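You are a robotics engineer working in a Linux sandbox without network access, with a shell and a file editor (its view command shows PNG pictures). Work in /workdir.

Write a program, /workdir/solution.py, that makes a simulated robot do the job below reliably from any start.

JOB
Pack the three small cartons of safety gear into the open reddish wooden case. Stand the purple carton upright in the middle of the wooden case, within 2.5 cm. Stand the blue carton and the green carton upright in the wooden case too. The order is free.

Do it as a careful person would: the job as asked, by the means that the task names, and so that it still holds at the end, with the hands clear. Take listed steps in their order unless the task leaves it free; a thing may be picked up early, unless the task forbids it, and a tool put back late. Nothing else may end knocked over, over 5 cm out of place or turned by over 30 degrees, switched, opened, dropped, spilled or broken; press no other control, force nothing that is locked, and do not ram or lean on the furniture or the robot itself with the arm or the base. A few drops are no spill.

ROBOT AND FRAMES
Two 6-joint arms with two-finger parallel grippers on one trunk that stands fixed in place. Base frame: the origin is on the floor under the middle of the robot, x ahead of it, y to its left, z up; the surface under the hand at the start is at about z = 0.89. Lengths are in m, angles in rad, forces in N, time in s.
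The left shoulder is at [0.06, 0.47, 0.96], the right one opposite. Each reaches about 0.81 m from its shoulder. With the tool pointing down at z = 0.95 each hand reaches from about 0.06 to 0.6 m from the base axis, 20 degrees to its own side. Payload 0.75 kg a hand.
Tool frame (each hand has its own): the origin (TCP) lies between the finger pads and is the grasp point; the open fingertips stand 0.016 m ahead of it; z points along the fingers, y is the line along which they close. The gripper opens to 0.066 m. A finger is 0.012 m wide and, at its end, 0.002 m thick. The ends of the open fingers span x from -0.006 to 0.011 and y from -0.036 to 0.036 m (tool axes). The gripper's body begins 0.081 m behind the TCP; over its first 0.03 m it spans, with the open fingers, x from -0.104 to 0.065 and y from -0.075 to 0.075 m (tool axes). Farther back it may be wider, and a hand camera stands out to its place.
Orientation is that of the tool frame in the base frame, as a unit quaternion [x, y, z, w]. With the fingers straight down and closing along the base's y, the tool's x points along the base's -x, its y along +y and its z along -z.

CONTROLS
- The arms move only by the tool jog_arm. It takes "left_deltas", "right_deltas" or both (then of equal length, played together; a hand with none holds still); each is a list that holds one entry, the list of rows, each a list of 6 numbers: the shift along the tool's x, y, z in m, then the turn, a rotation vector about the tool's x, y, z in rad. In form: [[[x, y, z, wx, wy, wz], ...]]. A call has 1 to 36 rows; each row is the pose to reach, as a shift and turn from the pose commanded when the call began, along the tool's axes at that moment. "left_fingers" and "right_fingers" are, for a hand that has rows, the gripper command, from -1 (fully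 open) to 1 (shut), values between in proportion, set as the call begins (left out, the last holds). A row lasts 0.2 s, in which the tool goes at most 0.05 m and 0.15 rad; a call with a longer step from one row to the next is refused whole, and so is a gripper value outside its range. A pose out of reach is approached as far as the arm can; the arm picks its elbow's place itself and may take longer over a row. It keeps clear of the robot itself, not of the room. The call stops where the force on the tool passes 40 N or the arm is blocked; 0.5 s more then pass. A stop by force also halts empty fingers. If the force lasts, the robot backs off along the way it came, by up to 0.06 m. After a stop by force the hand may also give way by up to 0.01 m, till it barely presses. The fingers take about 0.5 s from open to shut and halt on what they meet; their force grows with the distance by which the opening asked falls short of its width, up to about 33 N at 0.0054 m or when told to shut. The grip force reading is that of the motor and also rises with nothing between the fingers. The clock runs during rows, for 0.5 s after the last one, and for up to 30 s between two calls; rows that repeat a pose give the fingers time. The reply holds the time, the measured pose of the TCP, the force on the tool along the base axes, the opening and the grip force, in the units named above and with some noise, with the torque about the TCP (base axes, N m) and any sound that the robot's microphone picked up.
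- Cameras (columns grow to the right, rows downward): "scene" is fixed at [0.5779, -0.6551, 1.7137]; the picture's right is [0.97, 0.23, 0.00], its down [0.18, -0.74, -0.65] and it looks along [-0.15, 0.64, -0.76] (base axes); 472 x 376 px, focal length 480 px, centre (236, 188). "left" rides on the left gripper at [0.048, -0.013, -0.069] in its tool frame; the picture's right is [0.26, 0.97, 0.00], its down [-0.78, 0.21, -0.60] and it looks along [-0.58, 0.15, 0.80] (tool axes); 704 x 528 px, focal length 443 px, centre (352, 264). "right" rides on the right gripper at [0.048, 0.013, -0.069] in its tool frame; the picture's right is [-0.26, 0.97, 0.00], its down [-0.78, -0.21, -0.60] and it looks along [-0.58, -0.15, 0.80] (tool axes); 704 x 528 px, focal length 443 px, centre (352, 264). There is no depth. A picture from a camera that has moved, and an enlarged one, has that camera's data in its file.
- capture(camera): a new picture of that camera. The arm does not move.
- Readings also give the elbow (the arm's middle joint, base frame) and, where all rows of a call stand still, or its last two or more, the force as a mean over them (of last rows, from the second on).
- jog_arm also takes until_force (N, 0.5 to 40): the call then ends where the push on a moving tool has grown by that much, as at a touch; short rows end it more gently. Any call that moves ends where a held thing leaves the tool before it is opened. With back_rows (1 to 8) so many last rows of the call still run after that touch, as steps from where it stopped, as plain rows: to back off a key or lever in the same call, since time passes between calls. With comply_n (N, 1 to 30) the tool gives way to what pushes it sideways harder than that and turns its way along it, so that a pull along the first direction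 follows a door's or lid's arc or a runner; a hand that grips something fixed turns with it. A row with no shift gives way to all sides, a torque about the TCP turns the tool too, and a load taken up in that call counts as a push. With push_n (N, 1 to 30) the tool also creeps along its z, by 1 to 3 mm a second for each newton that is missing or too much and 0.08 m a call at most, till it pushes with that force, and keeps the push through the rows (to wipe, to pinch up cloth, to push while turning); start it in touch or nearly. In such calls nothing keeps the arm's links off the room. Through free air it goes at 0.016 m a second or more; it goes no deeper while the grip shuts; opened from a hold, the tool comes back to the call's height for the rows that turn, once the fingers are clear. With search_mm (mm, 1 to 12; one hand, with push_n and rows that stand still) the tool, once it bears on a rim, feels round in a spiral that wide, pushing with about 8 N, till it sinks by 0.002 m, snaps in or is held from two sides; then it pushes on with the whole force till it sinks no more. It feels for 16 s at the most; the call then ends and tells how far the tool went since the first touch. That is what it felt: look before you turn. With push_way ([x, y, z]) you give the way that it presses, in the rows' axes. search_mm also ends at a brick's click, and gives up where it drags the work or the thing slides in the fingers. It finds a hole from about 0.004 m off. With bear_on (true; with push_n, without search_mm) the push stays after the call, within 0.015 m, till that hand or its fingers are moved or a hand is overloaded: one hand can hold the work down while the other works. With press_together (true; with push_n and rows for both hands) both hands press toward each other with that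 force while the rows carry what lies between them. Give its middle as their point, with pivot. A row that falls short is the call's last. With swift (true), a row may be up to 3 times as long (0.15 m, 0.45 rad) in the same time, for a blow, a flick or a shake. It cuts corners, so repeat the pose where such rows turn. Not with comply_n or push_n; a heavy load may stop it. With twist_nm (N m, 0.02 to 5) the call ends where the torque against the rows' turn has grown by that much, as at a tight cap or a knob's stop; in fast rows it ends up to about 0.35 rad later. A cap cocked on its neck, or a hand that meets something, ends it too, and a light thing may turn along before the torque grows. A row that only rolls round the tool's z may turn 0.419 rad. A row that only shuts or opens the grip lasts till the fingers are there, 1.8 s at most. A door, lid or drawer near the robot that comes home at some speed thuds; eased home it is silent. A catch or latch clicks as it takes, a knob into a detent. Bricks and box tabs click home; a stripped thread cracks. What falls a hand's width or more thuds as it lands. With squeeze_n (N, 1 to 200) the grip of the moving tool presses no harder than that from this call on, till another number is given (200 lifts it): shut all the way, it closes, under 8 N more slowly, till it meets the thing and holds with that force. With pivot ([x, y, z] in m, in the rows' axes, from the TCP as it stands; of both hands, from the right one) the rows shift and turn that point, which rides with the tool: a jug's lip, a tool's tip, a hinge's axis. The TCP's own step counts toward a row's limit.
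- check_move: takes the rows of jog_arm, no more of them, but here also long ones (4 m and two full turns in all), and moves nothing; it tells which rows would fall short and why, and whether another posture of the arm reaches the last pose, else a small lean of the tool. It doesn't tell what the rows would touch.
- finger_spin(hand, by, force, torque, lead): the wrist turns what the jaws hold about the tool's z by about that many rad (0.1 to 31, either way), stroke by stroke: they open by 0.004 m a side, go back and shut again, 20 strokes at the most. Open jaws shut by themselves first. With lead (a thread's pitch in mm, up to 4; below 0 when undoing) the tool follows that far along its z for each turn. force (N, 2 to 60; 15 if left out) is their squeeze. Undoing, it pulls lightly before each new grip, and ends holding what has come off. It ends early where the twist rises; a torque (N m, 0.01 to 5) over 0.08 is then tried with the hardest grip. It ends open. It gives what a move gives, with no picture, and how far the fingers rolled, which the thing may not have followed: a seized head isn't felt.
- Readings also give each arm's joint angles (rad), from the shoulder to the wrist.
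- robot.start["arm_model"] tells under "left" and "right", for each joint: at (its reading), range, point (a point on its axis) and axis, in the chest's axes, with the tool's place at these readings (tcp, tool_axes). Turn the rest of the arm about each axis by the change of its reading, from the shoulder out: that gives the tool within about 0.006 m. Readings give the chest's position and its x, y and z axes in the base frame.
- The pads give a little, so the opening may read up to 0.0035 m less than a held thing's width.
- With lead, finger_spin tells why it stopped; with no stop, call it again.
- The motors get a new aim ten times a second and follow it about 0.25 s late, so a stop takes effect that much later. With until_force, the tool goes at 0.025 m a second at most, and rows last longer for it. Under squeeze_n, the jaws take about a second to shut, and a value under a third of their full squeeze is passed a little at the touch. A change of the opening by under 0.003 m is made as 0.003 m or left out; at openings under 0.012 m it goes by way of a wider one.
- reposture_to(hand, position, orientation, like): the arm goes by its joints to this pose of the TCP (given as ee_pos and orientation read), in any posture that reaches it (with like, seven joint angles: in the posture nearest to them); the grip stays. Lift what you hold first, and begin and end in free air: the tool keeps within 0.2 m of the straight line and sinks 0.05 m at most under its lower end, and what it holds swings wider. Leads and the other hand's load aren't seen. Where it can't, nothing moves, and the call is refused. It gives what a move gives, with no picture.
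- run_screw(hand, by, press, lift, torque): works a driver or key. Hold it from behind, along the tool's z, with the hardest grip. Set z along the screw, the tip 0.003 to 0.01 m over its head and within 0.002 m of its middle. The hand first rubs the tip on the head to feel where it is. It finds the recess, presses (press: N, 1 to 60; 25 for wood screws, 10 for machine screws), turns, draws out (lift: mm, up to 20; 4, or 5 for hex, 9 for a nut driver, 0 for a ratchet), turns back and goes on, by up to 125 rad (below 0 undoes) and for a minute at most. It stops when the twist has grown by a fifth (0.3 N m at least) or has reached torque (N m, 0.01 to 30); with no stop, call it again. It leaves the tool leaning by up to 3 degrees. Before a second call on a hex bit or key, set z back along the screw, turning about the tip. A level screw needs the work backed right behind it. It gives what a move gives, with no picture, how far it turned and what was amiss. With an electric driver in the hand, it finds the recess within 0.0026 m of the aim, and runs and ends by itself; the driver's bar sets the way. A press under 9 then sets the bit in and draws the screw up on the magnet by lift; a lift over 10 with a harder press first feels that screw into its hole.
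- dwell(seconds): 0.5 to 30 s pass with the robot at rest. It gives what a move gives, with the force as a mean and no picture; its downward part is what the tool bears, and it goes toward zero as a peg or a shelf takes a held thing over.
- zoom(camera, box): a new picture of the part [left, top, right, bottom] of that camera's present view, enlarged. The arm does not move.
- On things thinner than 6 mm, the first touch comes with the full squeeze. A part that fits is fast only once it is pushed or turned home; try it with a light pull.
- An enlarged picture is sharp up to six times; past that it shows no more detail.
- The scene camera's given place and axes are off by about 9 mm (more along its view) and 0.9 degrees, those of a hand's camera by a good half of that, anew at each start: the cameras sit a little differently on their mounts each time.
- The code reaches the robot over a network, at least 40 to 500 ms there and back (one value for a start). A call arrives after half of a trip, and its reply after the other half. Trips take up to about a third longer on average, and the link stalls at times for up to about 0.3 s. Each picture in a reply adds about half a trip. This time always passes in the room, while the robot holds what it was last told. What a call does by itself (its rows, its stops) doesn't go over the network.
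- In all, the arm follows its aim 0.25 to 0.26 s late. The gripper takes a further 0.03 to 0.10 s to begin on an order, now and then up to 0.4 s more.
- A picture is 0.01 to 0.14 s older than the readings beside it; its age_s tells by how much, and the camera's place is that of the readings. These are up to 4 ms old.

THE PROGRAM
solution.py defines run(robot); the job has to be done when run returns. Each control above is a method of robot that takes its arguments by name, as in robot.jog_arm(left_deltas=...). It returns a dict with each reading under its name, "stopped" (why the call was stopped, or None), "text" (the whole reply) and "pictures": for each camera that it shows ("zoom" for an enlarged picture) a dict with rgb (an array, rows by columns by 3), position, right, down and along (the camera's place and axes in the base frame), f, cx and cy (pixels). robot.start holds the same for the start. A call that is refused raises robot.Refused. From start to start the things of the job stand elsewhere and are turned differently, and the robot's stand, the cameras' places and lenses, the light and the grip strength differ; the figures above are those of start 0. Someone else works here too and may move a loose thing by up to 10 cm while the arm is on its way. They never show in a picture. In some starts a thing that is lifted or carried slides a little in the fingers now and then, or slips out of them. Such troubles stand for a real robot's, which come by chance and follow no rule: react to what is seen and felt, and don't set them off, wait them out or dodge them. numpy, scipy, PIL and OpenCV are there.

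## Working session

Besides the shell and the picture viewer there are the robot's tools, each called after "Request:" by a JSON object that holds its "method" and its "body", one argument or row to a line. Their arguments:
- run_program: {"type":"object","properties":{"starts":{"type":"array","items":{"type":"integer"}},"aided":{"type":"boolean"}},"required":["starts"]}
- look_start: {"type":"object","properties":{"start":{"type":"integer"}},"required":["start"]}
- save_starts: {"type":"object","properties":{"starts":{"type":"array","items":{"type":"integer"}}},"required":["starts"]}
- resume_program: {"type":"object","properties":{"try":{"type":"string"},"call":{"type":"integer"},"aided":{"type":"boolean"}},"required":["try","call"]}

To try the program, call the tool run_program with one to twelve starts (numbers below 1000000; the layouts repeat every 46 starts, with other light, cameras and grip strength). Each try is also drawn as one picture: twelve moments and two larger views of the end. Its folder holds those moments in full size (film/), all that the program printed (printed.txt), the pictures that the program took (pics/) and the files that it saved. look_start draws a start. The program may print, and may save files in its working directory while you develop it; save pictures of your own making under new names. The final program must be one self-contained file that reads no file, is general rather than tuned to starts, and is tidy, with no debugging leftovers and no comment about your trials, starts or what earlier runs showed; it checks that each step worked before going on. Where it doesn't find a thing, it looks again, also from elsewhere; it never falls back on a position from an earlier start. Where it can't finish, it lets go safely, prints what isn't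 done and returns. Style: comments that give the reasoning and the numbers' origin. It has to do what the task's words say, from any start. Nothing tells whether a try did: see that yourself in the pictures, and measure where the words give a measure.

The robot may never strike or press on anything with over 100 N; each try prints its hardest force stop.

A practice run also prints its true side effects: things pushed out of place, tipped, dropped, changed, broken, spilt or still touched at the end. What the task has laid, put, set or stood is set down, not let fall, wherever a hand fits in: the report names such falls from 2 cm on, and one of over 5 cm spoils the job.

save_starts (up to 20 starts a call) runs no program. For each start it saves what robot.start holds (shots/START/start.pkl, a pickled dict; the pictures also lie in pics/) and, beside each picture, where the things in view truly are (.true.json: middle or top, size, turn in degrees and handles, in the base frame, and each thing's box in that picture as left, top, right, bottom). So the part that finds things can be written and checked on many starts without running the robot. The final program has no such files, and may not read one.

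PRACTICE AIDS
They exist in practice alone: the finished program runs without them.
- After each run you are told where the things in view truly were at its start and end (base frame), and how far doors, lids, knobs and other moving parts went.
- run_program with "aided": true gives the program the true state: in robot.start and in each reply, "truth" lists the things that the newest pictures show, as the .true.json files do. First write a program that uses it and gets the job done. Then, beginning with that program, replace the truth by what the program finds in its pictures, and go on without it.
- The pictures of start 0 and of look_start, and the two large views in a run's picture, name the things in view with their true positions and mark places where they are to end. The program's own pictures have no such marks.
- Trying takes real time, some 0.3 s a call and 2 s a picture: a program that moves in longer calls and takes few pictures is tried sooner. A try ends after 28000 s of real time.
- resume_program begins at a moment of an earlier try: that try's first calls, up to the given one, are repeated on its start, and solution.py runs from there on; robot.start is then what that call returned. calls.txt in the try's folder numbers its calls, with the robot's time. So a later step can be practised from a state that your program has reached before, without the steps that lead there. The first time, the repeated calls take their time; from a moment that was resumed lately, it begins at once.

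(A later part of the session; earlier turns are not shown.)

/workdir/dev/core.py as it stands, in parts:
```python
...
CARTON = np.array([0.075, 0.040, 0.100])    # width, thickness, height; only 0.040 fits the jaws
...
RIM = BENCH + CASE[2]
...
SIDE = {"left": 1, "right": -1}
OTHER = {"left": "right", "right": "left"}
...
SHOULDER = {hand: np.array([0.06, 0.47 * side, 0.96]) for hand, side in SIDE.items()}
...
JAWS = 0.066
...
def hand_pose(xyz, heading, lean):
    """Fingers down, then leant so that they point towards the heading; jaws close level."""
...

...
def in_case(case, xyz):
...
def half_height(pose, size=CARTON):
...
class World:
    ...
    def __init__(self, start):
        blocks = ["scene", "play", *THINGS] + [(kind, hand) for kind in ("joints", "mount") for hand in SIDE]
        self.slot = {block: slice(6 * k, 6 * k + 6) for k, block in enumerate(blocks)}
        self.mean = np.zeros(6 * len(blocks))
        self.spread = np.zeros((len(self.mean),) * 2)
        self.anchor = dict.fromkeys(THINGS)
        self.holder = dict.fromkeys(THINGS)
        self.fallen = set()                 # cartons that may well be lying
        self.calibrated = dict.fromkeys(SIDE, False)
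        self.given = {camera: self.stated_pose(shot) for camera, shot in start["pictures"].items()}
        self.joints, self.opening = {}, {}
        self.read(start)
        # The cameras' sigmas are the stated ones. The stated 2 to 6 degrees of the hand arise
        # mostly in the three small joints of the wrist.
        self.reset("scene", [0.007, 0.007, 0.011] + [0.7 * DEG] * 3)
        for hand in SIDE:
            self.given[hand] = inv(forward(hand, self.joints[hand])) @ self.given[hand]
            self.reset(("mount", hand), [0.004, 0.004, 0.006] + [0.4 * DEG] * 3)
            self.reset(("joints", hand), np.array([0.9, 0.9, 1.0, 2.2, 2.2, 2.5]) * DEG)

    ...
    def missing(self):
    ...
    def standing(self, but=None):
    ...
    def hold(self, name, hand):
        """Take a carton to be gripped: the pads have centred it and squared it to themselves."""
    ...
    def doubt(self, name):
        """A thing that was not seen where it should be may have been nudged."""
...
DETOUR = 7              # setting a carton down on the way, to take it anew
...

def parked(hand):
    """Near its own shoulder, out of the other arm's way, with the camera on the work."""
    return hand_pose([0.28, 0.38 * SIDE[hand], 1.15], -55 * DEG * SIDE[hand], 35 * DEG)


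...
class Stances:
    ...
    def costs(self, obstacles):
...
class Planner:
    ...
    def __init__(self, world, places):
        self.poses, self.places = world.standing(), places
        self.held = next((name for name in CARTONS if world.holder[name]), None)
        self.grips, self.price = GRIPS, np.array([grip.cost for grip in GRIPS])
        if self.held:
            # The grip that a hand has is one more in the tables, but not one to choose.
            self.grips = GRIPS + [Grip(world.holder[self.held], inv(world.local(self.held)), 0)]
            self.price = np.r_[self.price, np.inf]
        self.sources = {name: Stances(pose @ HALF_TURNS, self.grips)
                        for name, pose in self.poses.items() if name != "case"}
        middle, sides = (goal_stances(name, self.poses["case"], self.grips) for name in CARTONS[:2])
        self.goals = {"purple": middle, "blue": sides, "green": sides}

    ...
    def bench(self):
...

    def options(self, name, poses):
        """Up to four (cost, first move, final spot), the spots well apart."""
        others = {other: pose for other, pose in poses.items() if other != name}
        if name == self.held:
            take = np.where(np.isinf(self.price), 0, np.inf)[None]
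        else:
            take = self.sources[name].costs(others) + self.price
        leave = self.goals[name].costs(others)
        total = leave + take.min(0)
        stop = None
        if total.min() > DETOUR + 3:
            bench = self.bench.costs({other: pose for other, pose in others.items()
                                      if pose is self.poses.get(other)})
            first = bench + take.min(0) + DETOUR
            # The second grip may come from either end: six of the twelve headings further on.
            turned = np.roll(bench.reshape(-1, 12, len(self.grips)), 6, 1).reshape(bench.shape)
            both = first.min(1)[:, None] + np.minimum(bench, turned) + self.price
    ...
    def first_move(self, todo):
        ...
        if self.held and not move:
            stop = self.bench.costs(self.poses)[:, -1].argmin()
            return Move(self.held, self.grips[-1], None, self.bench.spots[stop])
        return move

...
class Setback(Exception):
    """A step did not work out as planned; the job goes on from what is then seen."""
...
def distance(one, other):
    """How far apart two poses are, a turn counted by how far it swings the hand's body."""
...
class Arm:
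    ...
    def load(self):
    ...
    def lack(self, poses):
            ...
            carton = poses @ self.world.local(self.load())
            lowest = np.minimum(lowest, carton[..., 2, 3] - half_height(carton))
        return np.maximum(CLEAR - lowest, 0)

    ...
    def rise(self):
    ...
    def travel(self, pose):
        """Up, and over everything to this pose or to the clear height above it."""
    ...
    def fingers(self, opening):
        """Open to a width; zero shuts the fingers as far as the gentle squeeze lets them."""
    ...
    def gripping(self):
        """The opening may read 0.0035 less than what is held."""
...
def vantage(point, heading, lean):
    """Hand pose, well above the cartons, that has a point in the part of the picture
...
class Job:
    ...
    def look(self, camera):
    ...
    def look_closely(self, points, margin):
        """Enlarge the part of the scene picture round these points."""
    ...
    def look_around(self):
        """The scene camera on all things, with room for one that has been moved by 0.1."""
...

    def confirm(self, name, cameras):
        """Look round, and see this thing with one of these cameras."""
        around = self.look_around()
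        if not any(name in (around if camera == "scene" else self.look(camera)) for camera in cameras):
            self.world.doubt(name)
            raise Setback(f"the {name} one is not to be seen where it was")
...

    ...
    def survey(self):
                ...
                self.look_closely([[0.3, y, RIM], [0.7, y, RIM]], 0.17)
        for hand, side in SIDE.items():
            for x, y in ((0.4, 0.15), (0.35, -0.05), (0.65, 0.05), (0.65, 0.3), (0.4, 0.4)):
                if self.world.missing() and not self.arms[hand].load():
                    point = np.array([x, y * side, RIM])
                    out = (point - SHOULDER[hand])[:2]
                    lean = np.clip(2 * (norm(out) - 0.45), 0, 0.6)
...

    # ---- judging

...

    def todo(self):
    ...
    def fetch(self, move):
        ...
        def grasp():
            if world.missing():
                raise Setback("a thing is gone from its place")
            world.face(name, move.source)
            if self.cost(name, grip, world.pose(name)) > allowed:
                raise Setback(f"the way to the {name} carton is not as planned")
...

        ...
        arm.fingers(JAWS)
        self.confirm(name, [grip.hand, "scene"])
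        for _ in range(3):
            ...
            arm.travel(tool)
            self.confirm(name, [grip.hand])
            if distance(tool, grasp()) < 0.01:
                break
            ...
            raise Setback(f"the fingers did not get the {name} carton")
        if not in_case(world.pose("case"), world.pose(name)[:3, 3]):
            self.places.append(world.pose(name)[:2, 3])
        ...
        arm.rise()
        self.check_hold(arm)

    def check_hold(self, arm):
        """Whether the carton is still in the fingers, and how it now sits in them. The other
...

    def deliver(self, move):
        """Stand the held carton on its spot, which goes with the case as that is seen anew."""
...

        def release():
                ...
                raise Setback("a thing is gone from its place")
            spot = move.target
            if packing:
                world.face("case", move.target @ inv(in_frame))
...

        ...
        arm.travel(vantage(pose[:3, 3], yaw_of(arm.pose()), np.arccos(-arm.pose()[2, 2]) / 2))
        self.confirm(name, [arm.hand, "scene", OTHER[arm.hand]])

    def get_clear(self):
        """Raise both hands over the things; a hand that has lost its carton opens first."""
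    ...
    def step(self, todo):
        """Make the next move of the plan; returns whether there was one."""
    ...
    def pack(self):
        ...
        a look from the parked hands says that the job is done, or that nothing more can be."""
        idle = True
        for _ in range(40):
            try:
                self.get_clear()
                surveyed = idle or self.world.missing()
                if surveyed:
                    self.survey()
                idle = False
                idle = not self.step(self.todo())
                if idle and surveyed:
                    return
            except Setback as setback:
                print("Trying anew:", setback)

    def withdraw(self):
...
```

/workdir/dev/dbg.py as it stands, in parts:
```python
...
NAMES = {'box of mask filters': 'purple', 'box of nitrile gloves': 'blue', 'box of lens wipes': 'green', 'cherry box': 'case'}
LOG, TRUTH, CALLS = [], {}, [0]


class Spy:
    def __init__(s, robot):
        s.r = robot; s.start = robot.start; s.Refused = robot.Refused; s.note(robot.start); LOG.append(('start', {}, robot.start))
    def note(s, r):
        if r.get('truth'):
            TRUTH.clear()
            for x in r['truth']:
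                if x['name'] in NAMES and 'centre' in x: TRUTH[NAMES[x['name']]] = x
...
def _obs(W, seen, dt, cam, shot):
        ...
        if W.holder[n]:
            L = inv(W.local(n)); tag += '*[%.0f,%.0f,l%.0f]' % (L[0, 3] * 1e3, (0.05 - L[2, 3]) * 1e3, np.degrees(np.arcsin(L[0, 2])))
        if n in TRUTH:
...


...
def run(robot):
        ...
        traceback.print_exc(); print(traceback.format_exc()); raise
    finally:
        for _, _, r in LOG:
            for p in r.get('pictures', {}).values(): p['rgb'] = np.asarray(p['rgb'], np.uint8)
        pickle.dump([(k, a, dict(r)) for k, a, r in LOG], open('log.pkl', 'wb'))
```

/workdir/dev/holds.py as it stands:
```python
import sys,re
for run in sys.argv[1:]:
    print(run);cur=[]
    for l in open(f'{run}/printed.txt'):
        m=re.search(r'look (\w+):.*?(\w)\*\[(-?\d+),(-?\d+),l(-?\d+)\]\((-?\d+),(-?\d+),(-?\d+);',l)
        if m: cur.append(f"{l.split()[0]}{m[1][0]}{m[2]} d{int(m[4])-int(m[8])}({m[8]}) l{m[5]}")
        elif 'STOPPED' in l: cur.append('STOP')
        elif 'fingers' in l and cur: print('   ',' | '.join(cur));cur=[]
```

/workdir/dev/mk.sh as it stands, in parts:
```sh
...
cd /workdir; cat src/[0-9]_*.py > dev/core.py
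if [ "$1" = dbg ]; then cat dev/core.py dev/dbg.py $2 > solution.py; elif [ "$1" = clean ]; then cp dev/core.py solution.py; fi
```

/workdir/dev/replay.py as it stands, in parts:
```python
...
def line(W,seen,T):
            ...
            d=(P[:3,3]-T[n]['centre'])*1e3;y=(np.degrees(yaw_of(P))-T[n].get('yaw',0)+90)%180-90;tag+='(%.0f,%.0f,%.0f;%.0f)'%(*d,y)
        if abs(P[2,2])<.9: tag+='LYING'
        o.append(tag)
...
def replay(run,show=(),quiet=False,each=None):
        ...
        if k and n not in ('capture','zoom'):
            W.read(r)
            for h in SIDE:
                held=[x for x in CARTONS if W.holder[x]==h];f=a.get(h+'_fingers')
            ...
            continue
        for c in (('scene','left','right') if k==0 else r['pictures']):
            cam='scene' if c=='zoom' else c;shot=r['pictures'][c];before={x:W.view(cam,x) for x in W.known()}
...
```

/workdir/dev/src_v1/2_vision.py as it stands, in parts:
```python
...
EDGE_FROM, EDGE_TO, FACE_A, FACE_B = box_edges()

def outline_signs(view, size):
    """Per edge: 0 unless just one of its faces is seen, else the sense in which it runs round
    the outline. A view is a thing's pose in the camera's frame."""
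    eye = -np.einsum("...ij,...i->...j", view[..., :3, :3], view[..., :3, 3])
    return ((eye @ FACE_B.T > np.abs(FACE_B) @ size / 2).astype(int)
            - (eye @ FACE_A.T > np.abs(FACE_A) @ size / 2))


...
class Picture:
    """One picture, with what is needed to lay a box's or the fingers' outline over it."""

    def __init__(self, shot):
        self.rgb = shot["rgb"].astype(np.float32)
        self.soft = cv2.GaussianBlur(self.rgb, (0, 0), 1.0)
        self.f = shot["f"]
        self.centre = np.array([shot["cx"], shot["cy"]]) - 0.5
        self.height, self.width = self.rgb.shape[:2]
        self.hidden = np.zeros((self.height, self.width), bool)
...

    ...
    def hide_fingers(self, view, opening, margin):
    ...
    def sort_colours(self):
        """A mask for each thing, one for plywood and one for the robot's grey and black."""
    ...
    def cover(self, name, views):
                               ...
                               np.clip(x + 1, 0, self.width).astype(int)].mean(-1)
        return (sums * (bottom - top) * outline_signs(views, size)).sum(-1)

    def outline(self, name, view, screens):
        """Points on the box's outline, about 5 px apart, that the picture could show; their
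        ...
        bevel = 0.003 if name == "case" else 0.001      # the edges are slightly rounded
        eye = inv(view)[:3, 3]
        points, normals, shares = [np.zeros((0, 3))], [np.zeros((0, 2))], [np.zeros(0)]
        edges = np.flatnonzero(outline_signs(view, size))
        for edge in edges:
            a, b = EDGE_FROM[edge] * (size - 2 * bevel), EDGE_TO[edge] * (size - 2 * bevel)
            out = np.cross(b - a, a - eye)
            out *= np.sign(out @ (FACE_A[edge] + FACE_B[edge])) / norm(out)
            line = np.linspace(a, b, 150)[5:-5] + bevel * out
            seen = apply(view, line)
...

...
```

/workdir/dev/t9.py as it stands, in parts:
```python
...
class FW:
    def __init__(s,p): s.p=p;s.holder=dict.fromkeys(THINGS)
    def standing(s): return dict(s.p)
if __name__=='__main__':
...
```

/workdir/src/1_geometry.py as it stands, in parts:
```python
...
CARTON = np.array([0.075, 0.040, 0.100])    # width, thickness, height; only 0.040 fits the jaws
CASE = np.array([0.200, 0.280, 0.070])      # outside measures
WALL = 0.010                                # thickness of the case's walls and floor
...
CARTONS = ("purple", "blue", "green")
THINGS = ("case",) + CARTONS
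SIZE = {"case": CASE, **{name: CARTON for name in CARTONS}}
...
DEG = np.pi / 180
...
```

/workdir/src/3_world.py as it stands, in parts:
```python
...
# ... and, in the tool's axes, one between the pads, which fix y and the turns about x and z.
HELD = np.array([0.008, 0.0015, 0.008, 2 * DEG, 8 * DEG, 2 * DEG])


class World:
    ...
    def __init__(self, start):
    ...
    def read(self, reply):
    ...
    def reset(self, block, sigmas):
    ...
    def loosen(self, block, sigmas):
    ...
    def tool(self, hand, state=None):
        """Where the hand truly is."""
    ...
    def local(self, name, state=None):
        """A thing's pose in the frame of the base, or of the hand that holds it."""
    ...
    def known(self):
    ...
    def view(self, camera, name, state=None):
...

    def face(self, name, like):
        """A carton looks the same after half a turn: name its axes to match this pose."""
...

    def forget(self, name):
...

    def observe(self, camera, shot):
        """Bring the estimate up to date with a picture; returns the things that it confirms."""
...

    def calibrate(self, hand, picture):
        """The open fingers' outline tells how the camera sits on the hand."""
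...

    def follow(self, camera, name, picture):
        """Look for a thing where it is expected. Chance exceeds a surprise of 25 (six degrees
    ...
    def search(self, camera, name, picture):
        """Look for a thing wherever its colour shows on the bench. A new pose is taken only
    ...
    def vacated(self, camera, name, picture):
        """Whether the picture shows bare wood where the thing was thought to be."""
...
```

View /workdir/dev/a.png

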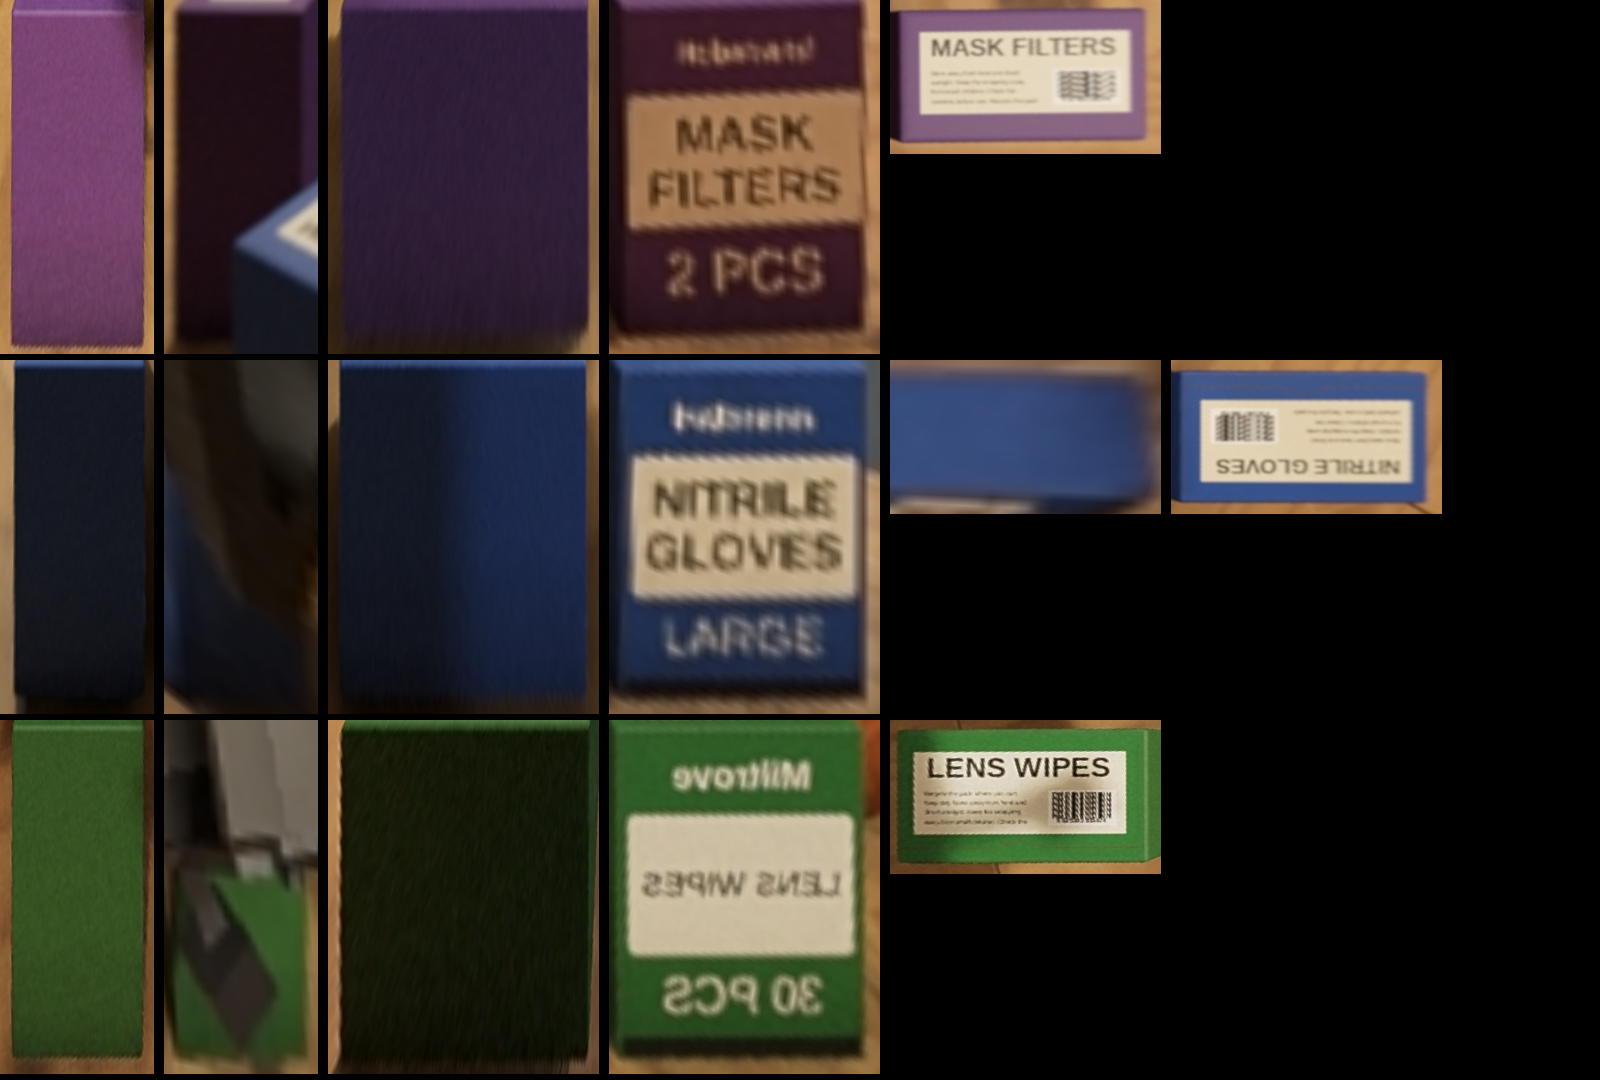

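```bash
cd /workdir && python - <<'EOF'
p='src/1_geometry.py';s=open(p).read()
s=s.replace('''CASE = np.array''','''BORDER = 0.006                              # strip of colour round the label on a carton's top
CASE = np.array''',1)
open(p,'w').write(s)

p='src/2_vision.py';s=open(p).read()
s=s.replace('''def outline_signs(view, size):
    """Per edge: 0 unless just one of its faces is seen, else the sense in which it runs round
    the outline. A view is a thing's pose in the camera's frame."""
    eye = -np.einsum("...ij,...i->...j", view[..., :3, :3], view[..., :3, 3])
    return''','''def eye_of(view):
    """The camera's place in a thing's frame. A view is the thing's pose in the camera's."""
    return -np.einsum("...ij,...i->...j", view[..., :3, :3], view[..., :3, 3])


def outline_signs(eye, size):
    """Per edge: 0 unless just one of its faces is seen, else the sense in which it runs round
    the outline."""
    return''')
s=s.replace('outline_signs(views, size)','outline_signs(eye_of(views), size)')
s=s.replace('''    def __init__(self, shot):
        self.rgb = shot["rgb"].astype(np.float32)
        self.soft = cv2.GaussianBlur(self.rgb, (0, 0), 1.0)
        self.f = shot["f"]
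        self.centre = np.array([shot["cx"], shot["cy"]]) - 0.5
''','''    def __init__(self, shot, shrink=1):
        self.rgb = cv2.resize(shot["rgb"].astype(np.float32), None, fx=1 / shrink, fy=1 / shrink,
                              interpolation=cv2.INTER_AREA)
        self.soft = cv2.GaussianBlur(self.rgb, (0, 0), 1.0)
        self.f = shot["f"] / shrink
        self.centre = np.array([shot["cx"], shot["cy"]]) / shrink - 0.5
''')
s=s.replace('''        eye = inv(view)[:3, 3]
        points, normals, shares = [np.zeros((0, 3))], [np.zeros((0, 2))], [np.zeros(0)]
        edges = np.flatnonzero(outline_signs(view, size))
        for edge in edges:
            a, b = EDGE_FROM[edge] * (size - 2 * bevel), EDGE_TO[edge] * (size - 2 * bevel)
            out = np.cross(b - a, a - eye)
            out *= np.sign(out @ (FACE_A[edge] + FACE_B[edge])) / norm(out)
''','''        eye = eye_of(view)
        # Where the strip behind the top label is under 1.5 px wide, the colour ends before it.
        grazing = name != "case" and 0 < (eye[2] - size[2] / 2) * BORDER * self.f < 1.5 * eye @ eye
        signs = outline_signs(eye * [1, 1, not grazing], size)
        points, normals, shares = [np.zeros((0, 3))], [np.zeros((0, 2))], [np.zeros(0)]
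        edges = np.flatnonzero(signs)
        for edge in edges:
            front, back = (FACE_A[edge], FACE_B[edge])[::-signs[edge]]
            inset = BORDER * front * (grazing and back[2] > 0)
            a, b = (end[edge] * (size - 2 * bevel) - inset for end in (EDGE_FROM, EDGE_TO))
            out = np.cross(b - a, a - eye)
            out *= np.sign(out @ back) / norm(out)
''')
s=s.replace("out *= np.sign(out @ back) / norm(out)","out *= np.sign(out @ (back + 0.1 * front)) / norm(out)")
open(p,'w').write(s)

p='src/3_world.py';s=open(p).read()
a=s.index('    def observe(');b=s.index('    def calibrate(')
s=s[:a]+'''    def prepare(self, camera, shot, shrink):
        picture = Picture(shot, shrink)
        if camera != "scene":
            picture.hide_fingers(self.view(camera, "fingers"), self.opening[camera],
                                 1 + (4 if self.calibrated[camera] else 24) // shrink)
        picture.sort_colours()
        return picture

    def observe(self, camera, shot):
        """Bring the estimate up to date with a picture; returns the things that it confirms."""
        self.reset("play", [0.001] * 3 + [0.2 * DEG] * 3)
        if camera != "scene":
            # The joints' errors drift a little with posture and load.
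            self.loosen(("joints", camera), np.array([0.03, 0.04, 0.05, 0.12, 0.12, 0.12]) * DEG)
            self.calibrate(camera, Picture(shot))
        prepared = functools.cache(lambda shrink: self.prepare(camera, shot, shrink))
        picture, seen = prepared(1), []
        order = sorted(THINGS, key=lambda name: -picture.masks[name].sum())
        for name in order:
            if name in self.known():
                # Close up, a pixel would be finer than the cartons are true to their shape.
                away = norm(np.maximum(np.abs(eye_of(self.view(camera, name))) - SIZE[name] / 2, 0))
                shrink = 1 if name == "case" or away > 0.12 else 2 if away > 0.06 else 4
                if self.follow(camera, name, prepared(shrink)):
                    seen.append(name)
        for name in order:
            if name not in seen and not self.holder[name]:
                if self.search(camera, name, picture):
                    seen.append(name)
                elif name in self.known() and self.vacated(camera, name, picture):
                    self.forget(name)
        self.mean[self.slot["play"]] = 0
        return seen

'''+s[b:]
s=s.replace('''HELD = np.array([0.008, 0.0015, 0.008, 2 * DEG, 8 * DEG, 2 * DEG])
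''','''HELD = np.array([0.004, 0.001, 0.004, 1 * DEG, 6 * DEG, 1 * DEG])
SLIDE = 0.015       # sigma of a slide in the fingers; three of them take a carton out
''')
s=s.replace('''    def face(self, name, like):''','''    def allow_slide(self, name):
        """A carton that has been lifted or carried may have slid down and turned."""
        self.loosen(name, HELD * [1, 0.3, 1, 0.3, 1, 0.3])
        down = np.r_[SLIDE * self.tool(self.holder[name])[2, :3], 0, 0, 0]
        self.spread[self.slot[name], self.slot[name]] += np.outer(down, down)

    def hang_sigma(self, name):
        """How unsure it is how far down a held carton hangs."""
        up = np.r_[self.tool(self.holder[name])[2, :3], 0, 0, 0]
        return np.sqrt(up @ self.spread[self.slot[name], self.slot[name]] @ up)

    def face(self, name, like):''')
open(p,'w').write(s)

p='dev/replay.py';s=open(p).read()
s=s.replace("            W.read(r)\n","            W.read(r);moved=True\n")
s=s.replace("        for c in (('scene'","        for x in CARTONS:\n            if W.holder[x] and moved: W.allow_slide(x)\n        moved=False\n        for c in (('scene'").replace("ims=[]\n","ims=[];moved=False\n")
s=s.replace("        if abs(P[2,2])<.9","        if W.holder[n]: tag+='[l%.0f s%.0f]'%(np.degrees(np.arcsin(W.local(n)[2,0])),W.hang_sigma(n)*1e3)\n        if abs(P[2,2])<.9")
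open(p,'w').write(s)
EOF
bash dev/mk.sh; for r in 0 1 2 4 5 6; do echo $r; python dev/replay.py 009_start$r | grep -o '^#[0-9]* [a-z]\|[a-zA-Z]\*([^)]*)\[[^]]*\]' | tr '\n' ' ' | grep -o '#[0-9]* [a-z] [a-zA-Z]\*[^]]*\]' | tr '\n' '|'; echo; done
```

```text
0
#21 r P*(-0,2,14;0)[l42 s15]|#22 l P*(0,3,-0;0)[l42 s2]|#25 r P*(1,3,1;0)[l40 s1]|#26 l P*(1,2,1;-0)[l40 s1]|#27 s P*(1,2,1;0)[l40 s1]|#28 l P*(1,2,1;-0)[l40 s1]|#30 r P*(1,4,1;1)[l40 s1]|#31 l P*(1,3,1;1)[l40 s1]|#32 s P*(1,3,1;1)[l41 s1]|#33 l P*(1,3,1;1)[l40 s1]|#36 r P*(1,3,1;0)[l40 s1]|#37 l P*(1,3,0;0)[l40 s1]|#63 r P*(1,3,0;1)[l43 s1]|#64 l P*(1,3,-0;1)[l42 s1]|#67 r P*(1,3,1;0)[l42 s1]|#68 l P*(1,3,1;0)[l43 s1]|#69 s P*(1,3,1;0)[l43 s1]|#70 l P*(1,3,1;0)[l43 s0]|#73 r P*(2,3,2;0)[l43 s1]|#74 l P*(2,3,1;0)[l43 s1]|#99 r P*(1,4,0;0)[l50 s16]|#100 l P*(1,4,0;0)[l51 s2]|#102 r P*(4,1,3;1)[l50 s15]|#103 l P*(4,1,-1;1)[l50 s2]|#104 s p*(4,1,-1;1)[l50 s2]|#105 l P*(4,1,-1;1)[l50 s2]|#108 r P*(4,2,-2;0)[l50 s15]|#109 l P*(4,2,-1;0)[l50 s3]|#135 r B*(1,4,-0;0)[l39 s16]|#136 l b*(1,4,-0;0)[l39 s16]|#138 r B*(2,4,1;1)[l40 s22]|#139 l B*(2,4,1;1)[l40 s2]|#140 s B*(2,4,2;1)[l40 s2]|#143 r B*(1,3,2;0)[l40 s15]|#144 l B*(1,3,0;0)[l40 s2]|#167 r G*(1,4,-1;1)[l39 s1]|#168 l G*(0,4,-0;0)[l39 s1]|#170 r G*(1,4,0;1)[l39 s1]|#171 l G*(1,4,-1;1)[l39 s1]|#172 s g*(0,5,-1;1)[l39 s1]|#173 l G*(0,5,-1;1)[l39 s1]|#175 r G*(1,1,0;1)[l42 s2]|#176 l G*(0,2,2;1)[l42 s1]|
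1
#21 l P*(4,2,0;1)[l-40 s1]|#22 r p*(4,2,0;1)[l-40 s1]|#24 l P*(3,3,1;1)[l-40 s1]|#25 r P*(4,4,1;1)[l-40 s1]|#26 s P*(4,3,1;1)[l-40 s1]|#28 l P*(6,4,1;0)[l-40 s15]|#29 r P*(5,4,0;0)[l-40 s2]|#55 l b*(5,1,1;0)[l-51 s16]|#56 r B*(4,2,1;0)[l-51 s2]|#58 l b*(4,2,1;-1)[l-51 s16]|#59 r B*(3,3,1;-1)[l-51 s2]|#60 s B*(4,3,0;-1)[l-51 s2]|#63 l b*(5,5,-0;0)[l-51 s16]|#64 r B*(4,5,-1;0)[l-50 s2]|#88 l G*(3,2,-2;1)[l-29 s16]|#89 r g*(3,2,-2;1)[l-29 s16]|#92 l G*(4,5,-1;0)[l-30 s22]|#93 r G*(4,5,1;0)[l-30 s2]|#94 s G*(4,5,2;0)[l-30 s1]|#100 l G*(3,4,2;-0)[l-30 s15]|#101 r G*(3,4,-1;-0)[l-30 s2]|
2
#20 r P*(4,5,-0;1)[l61 s2]|#21 l P*(3,5,-0;2)[l61 s1]|#23 r P*(7,4,-1;1)[l61 s2]|#24 l P*(7,5,-0;1)[l61 s1]|#25 s P*(6,6,-1;1)[l61 s0]|#27 r P*(6,6,-2;1)[l62 s2]|#28 l P*(6,6,-1;1)[l61 s1]|#74 r B*(9,5,-0;2)[l-40 s2]|#75 l B*(9,5,-1;2)[l-40 s1]|#77 r B*(7,8,1;1)[l-40 s2]|#78 l B*(6,8,0;1)[l-40 s1]|#79 s B*(6,8,0;1)[l-40 s1]|#81 r B*(6,8,-0;1)[l-40 s2]|#82 l B*(6,8,-0;1)[l-40 s1]|#107 l G*(3,6,6;1)[l-31 s2]|#108 r G*(3,6,4;0)[l-33 s1]|#110 l G*(2,9,3;0)[l-31 s2]|#111 r G*(2,8,3;0)[l-30 s1]|#112 s G*(1,8,3;0)[l-30 s1]|#114 l G*(2,8,2;0)[l-30 s2]|#115 r G*(2,8,2;0)[l-30 s1]|
4
#20 r P*(2,2,0;-1)[l40 s2]|#21 l p*(2,2,0;-1)[l40 s2]|#23 r P*(5,-0,3;-0)[l43 s2]|#24 l P*(4,-0,2;-0)[l43 s1]|#25 s P*(3,-0,3;-0)[l43 s0]|#27 r P*(4,0,4;-0)[l44 s1]|#28 l P*(3,0,3;-0)[l44 s1]|#29 s P*(3,0,3;-0)[l44 s0]|#32 r P*(5,-1,2;0)[l44 s1]|#33 l P*(4,-1,2;0)[l44 s1]|#60 r b*(3,2,-1;0)[l40 s16]|#61 l b*(3,2,-1;0)[l40 s16]|#63 r b*(4,-1,2;0)[l40 s22]|#64 l B*(4,-1,1;0)[l39 s2]|#65 s B*(4,-1,1;-0)[l39 s2]|#68 r b*(5,0,3;-0)[l39 s16]|#69 l B*(5,0,-0;-0)[l40 s2]|#94 l G*(4,-1,-0;-1)[l-31 s2]|#95 r g*(4,-0,-1;-1)[l-31 s2]|#97 l G*(2,-1,0;-0)[l-30 s2]|#98 r G*(3,-1,0;0)[l-30 s1]|#99 s G*(3,-1,1;0)[l-30 s1]|#102 l G*(4,-1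,-2;0)[l-30 s2]|#103 r G*(5,-1,-0;-0)[l-29 s1]|#127 r G*(2,3,-1;0)[l31 s2]|#128 l g*(3,3,-1;-0)[l31 s2]|#130 r G*(3,0,-1;-0)[l33 s3]|#131 l G*(4,1,1;0)[l31 s1]|#132 s G*(3,1,1;-0)[l31 s1]|#134 r G*(5,0,0;0)[l31 s2]|#135 l G*(5,0,0;0)[l31 s1]|
5
#21 r P*(7,1,-1;0)[l29 s1]|#22 l P*(7,1,-0;0)[l28 s1]|#24 r P*(7,0,2;1)[l29 s1]|#25 l P*(7,0,1;1)[l30 s1]|#26 s P*(7,-0,1;0)[l29 s1]|#28 r P*(7,0,1;0)[l29 s1]|#29 l P*(7,0,1;0)[l30 s1]|#54 r B*(6,1,-1;1)[l41 s16]|#55 l b*(6,1,-2;1)[l40 s16]|#57 r B*(8,0,1;1)[l39 s1]|#58 l B*(8,0,1;0)[l39 s1]|#59 s B*(8,0,1;0)[l39 s1]|#62 r B*(8,0,1;1)[l39 s1]|#63 l B*(8,0,1;1)[l39 s1]|#91 r G*(11,1,1;0)[l50 s1]|#92 l G*(9,0,-0;0)[l49 s0]|#94 r G*(9,0,-0;1)[l50 s1]|#95 l G*(9,-0,-0;1)[l49 s1]|#96 s G*(9,0,-0;1)[l49 s1]|#98 r G*(8,0,0;0)[l49 s1]|#99 l G*(8,0,-0;0)[l49 s1]|
6
#20 r p*(-1,-5,54;-0)[l60 s16]|#21 l p*(-1,-5,53;-0)[l60 s16]|#43 r G*(-2,-0,0;-1)[l41 s1]|#44 l G*(-2,-0,1;-1)[l41 s1]|#47 r G*(-1,-3,2;0)[l41 s1]|#48 l G*(-0,-3,2;0)[l40 s1]|#49 s g*(-0,-3,2;0)[l40 s1]|#54 r G*(1,-4,1;-0)[l40 s1]|#55 l g*(1,-4,1;-0)[l40 s1]|
```

```bash
cd /workdir && python - <<'EOF'
p='src/6_job.py';s=open(p).read()
a=s.index('    def confirm(');b=s.index('    # ---- judging')
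s=s[:a]+'''    def confirm(self, name, seen):
        if self.world.missing():
            raise Setback("a thing is gone from its place")
        if name not in seen:
            self.world.doubt(name)
            raise Setback(f"the {name} one is not to be seen where it was")

    def park(self, hand, facing=None):
        arm, pose = self.arms[hand], parked(hand, facing)
        if distance(arm.pose(), pose) > 0.03:
            arm.travel(pose)
        if not arm.load() and self.world.opening[hand] < JAWS - 0.002:
            arm.fingers(JAWS)

    def survey(self):
        """Look from both parked hands and the scene, then from ever more places over the
        bench, until every thing that is not in a hand has been seen."""
        world, seen = self.world, []

        def unseen():
            return [name for name in THINGS if name in world.missing()
                    or name not in seen and not world.holder[name]]

        for hand in SIDE:
            self.park(hand)
        seen += self.look("left") + self.look("right") + self.look_around()
        for y in (0, 0.3, -0.3):
            if unseen():
                seen += self.look_closely([[0.3, y, RIM], [0.7, y, RIM]], 0.17)
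        for hand, side in SIDE.items():
            spots = [world.pose(name)[:2, 3] for name in unseen() if name in world.known()]
            spots += [(x, y * side) for x, y in ((0.4, 0.15), (0.35, -0.05), (0.65, 0.05), (0.65, 0.3), (0.4, 0.4))]
            for x, y in spots:
                if unseen() and not self.arms[hand].load() and y * side > -0.15:
                    out = [x, y] - SHOULDER[hand][:2]
                    lean = np.clip(2 * (norm(out) - 0.45), 0, 0.6)
                    self.arms[hand].travel(vantage(np.array([x, y, RIM]), np.arctan2(out[1], out[0]), lean))
                    seen += self.look(hand)
            self.park(hand)
        for name in unseen():
            world.forget(name)
        if world.missing():
            raise Setback("not found: " + ", ".join(world.missing()))

'''+s[b:]
s=s.replace('self.confirm(name, [grip.hand, "scene"])','self.confirm(name, self.look_around() + self.look(grip.hand))')
s=s.replace('''            self.confirm(name, [grip.hand])
''','''            self.look_around()
            self.confirm(name, self.look(grip.hand))
''')
a=s.index('        if not in_case(world.pose("case"), world.pose(name)[:3, 3]):');b=s.index('    def deliver(')
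s=s[:a]+'''        on_bench = not in_case(world.pose("case"), world.pose(name)[:3, 3])
        if on_bench:
            self.places.append(world.pose(name)[:2, 3])
        world.hold(name, grip.hand)
        arm.rise()
        self.check_hold(arm)
        slid = norm((inv(world.local(name)) - grip.pose)[:3, 3])
        if on_bench and slid > min(0.015, CARTON[2] / 2 - grip.pose[2, 3]):
            print(f"The {name} carton has slid by {slid:.3f} m; it is set down to be taken anew.")
            self.step([])

    def check_hold(self, arm):
        """Whether the carton is still in the fingers, and how it now sits in them; its own
        hand's camera comes last, being too close to see it whole. Returns what was seen."""
        name, watcher = arm.load(), OTHER[arm.hand]
        self.world.allow_slide(name)
        seen = self.look(watcher) + self.look_around() + self.look(arm.hand)
        if self.world.hang_sigma(name) > 0.006:
            middle = self.world.pose(name)[:3, 3]
            self.park(watcher, facing=middle)
            seen += self.look(watcher) + self.look_closely([middle], 0.12)
        if not arm.gripping():
            raise Setback(f"the {name} carton has left the fingers")
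        if self.world.missing():
            raise Setback("a thing is gone from its place")
        return seen

'''+s[b:]
s=s.replace('''            if world.missing():
                raise Setback("a thing is gone from its place")
            spot = move.target
''','''            spot = move.target
''')
s=s.replace('''            self.check_hold(arm)
            self.confirm("case", ["scene", OTHER[arm.hand], arm.hand])
''','''            self.confirm("case", self.check_hold(arm))
''')
s=s.replace('self.confirm(name, [arm.hand, "scene", OTHER[arm.hand]])','self.confirm(name, self.look_around() + self.look(arm.hand))')
s=s.replace('''        idle = True
        for _ in range(40):
            try:
                self.get_clear()
                surveyed = idle or self.world.missing()
                if surveyed:
                    self.survey()
                idle = False
                idle = not self.step(self.todo())
                if idle and surveyed:
                    return
            except Setback as setback:
                print("Trying anew:", setback)
''','''        unsure = True
        for _ in range(40):
            try:
                self.get_clear()
                if unsure:
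                    self.survey()
                moved = self.step(self.todo())
                if unsure and not moved:
                    return
                unsure = not moved
            except Setback as setback:
                print("Trying anew:", setback)
                unsure = True
''')
s=s.replace('''        for hand in SIDE:
            self.park(hand)
        seen += self.look("left")''','''        for hand in SIDE:
            if not self.arms[hand].load():
                self.park(hand)
        seen += self.look("left")''')
s=s.replace('''        for hand, side in SIDE.items():
            spots =''','''        for hand, side in SIDE.items():
            if not unseen() or self.arms[hand].load():
                continue
            self.park(OTHER[hand])
            spots =''').replace("if unseen() and not self.arms[hand].load() and y * side > -0.15:","if unseen() and y * side > -0.15:")
open(p,'w').write(s)

p='src/4_plan.py';s=open(p).read()
s=s.replace('''def parked(hand):
    """Near its own shoulder, out of the other arm's way, with the camera on the work."""
    return hand_pose([0.28, 0.38 * SIDE[hand], 1.15], -55 * DEG * SIDE[hand], 35 * DEG)
''','''def parked(hand, facing=None):
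    """Near its own shoulder, out of the other arm's way, with the camera on the work."""
    place = np.array([0.28, 0.38 * SIDE[hand], 1.15])
    x, y, _ = ([0.55, 0, RIM] if facing is None else facing) - place
    return hand_pose(place, np.arctan2(y, x), 35 * DEG)
''')
s=s.replace('''        self.poses, self.places = world.standing(), places
''','''        self.poses, self.places = world.standing(), places
        self.middles = {name: world.pose(name)[:3, 3] for name in CARTONS}
''')
s=s.replace('''    def options(self, name, poses):''','''    def carry(self, name):
        """A short way to a stop gives the carton less time to slip."""
        return norm(self.bench.spots[:, :3, 3] - self.middles[name], axis=1, keepdims=True) / 0.2

    def options(self, name, poses):''')
s=s.replace("first = bench + take.min(0) + DETOUR","first = bench + take.min(0) + DETOUR + self.carry(name)")
s=s.replace("stop = self.bench.costs(self.poses)[:, -1].argmin()","stop = (self.bench.costs(self.poses) + 5 * self.carry(self.held))[:, -1].argmin()")
open(p,'w').write(s)

p='src/5_arm.py';s=open(p).read()
s=s.replace('''            lowest = np.minimum(lowest, carton[..., 2, 3] - half_height(carton))
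''','''            doubt = min(2 * self.world.hang_sigma(self.load()), 3 * SLIDE)
            lowest = np.minimum(lowest, carton[..., 2, 3] - half_height(carton) - doubt)
''')
open(p,'w').write(s)
p='dev/t9.py';s=open(p).read()
s=s.replace("    def standing(s)","    def pose(s,n): return s.p[n]\n    def standing(s)")
open(p,'w').write(s)
p='dev/dbg.py';s=open(p).read()
s=s.replace("tag += '*[%.0f,%.0f,l%.0f]' % (L[0, 3] * 1e3, (0.05 - L[2, 3]) * 1e3, np.degrees(np.arcsin(L[0, 2])))","tag += '*[%.0f,%.0f,l%.0f]' % (L[0, 3] * 1e3, (0.05 - L[2, 3]) * 1e3, np.degrees(np.arcsin(L[0, 2]))); tag += '?' * int(W.hang_sigma(n) > .006)")
s=s.replace('''    finally:
''','''    finally:
        print('\\n'.join(['.' * 80] * 20))
''') if 0 else s
open(p,'w').write(s)
p='dev/holds.py';s=open(p).read()
s=s.replace(r"l(-?\d+)\]\(",r"l(-?\d+)\]\??\(")
open(p,'w').write(s)
p='dev/dbg.py';s=open(p).read()
# keep the tool's reply short: the log goes to a file, only setbacks are printed
s=s.replace("LOG, TRUTH, CALLS = [], {}, [0]\n","""LOG, TRUTH, CALLS = [], {}, [0]
import builtins
_F = open('trace.txt', 'w')


def print(*a, **k):
    t = ' '.join(map(str, a)); _F.write(t + '\\n'); _F.flush()
    if not t.startswith(('#', 'PLAN', '   STOPPED')): builtins.print('#%d' % CALLS[0], t)
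""")
open(p,'w').write(s)
EOF
sed -i 's/printed.txt/trace.txt/' dev/holds.py; bash dev/mk.sh dbg; python dev/t9.py 4 14; python -m pyflakes dev/core.py 2>&1 | head
```

```text
4 26.3 bR l30 d30 b15 (55,-75) 0.0/6.1 | pR l50 d30 b15 (0,0) 0.0/2.9 | gL l75 d20 b-0 (-35,-90) 0.0/6.0 4.9s
14 18.7 pL l40 d40 b-0 (0,0) 0.0/0.1 | bR l30 d40 b-0 (-274,-195) 0.0/0.0 STAGE | bL l50 d30 b15 (-35,-75) 0.0/2.7 | gL l30 d40 b15 (-35,75) 0.0/2.7 3.2s
python3.13: No module named pyflakes
```

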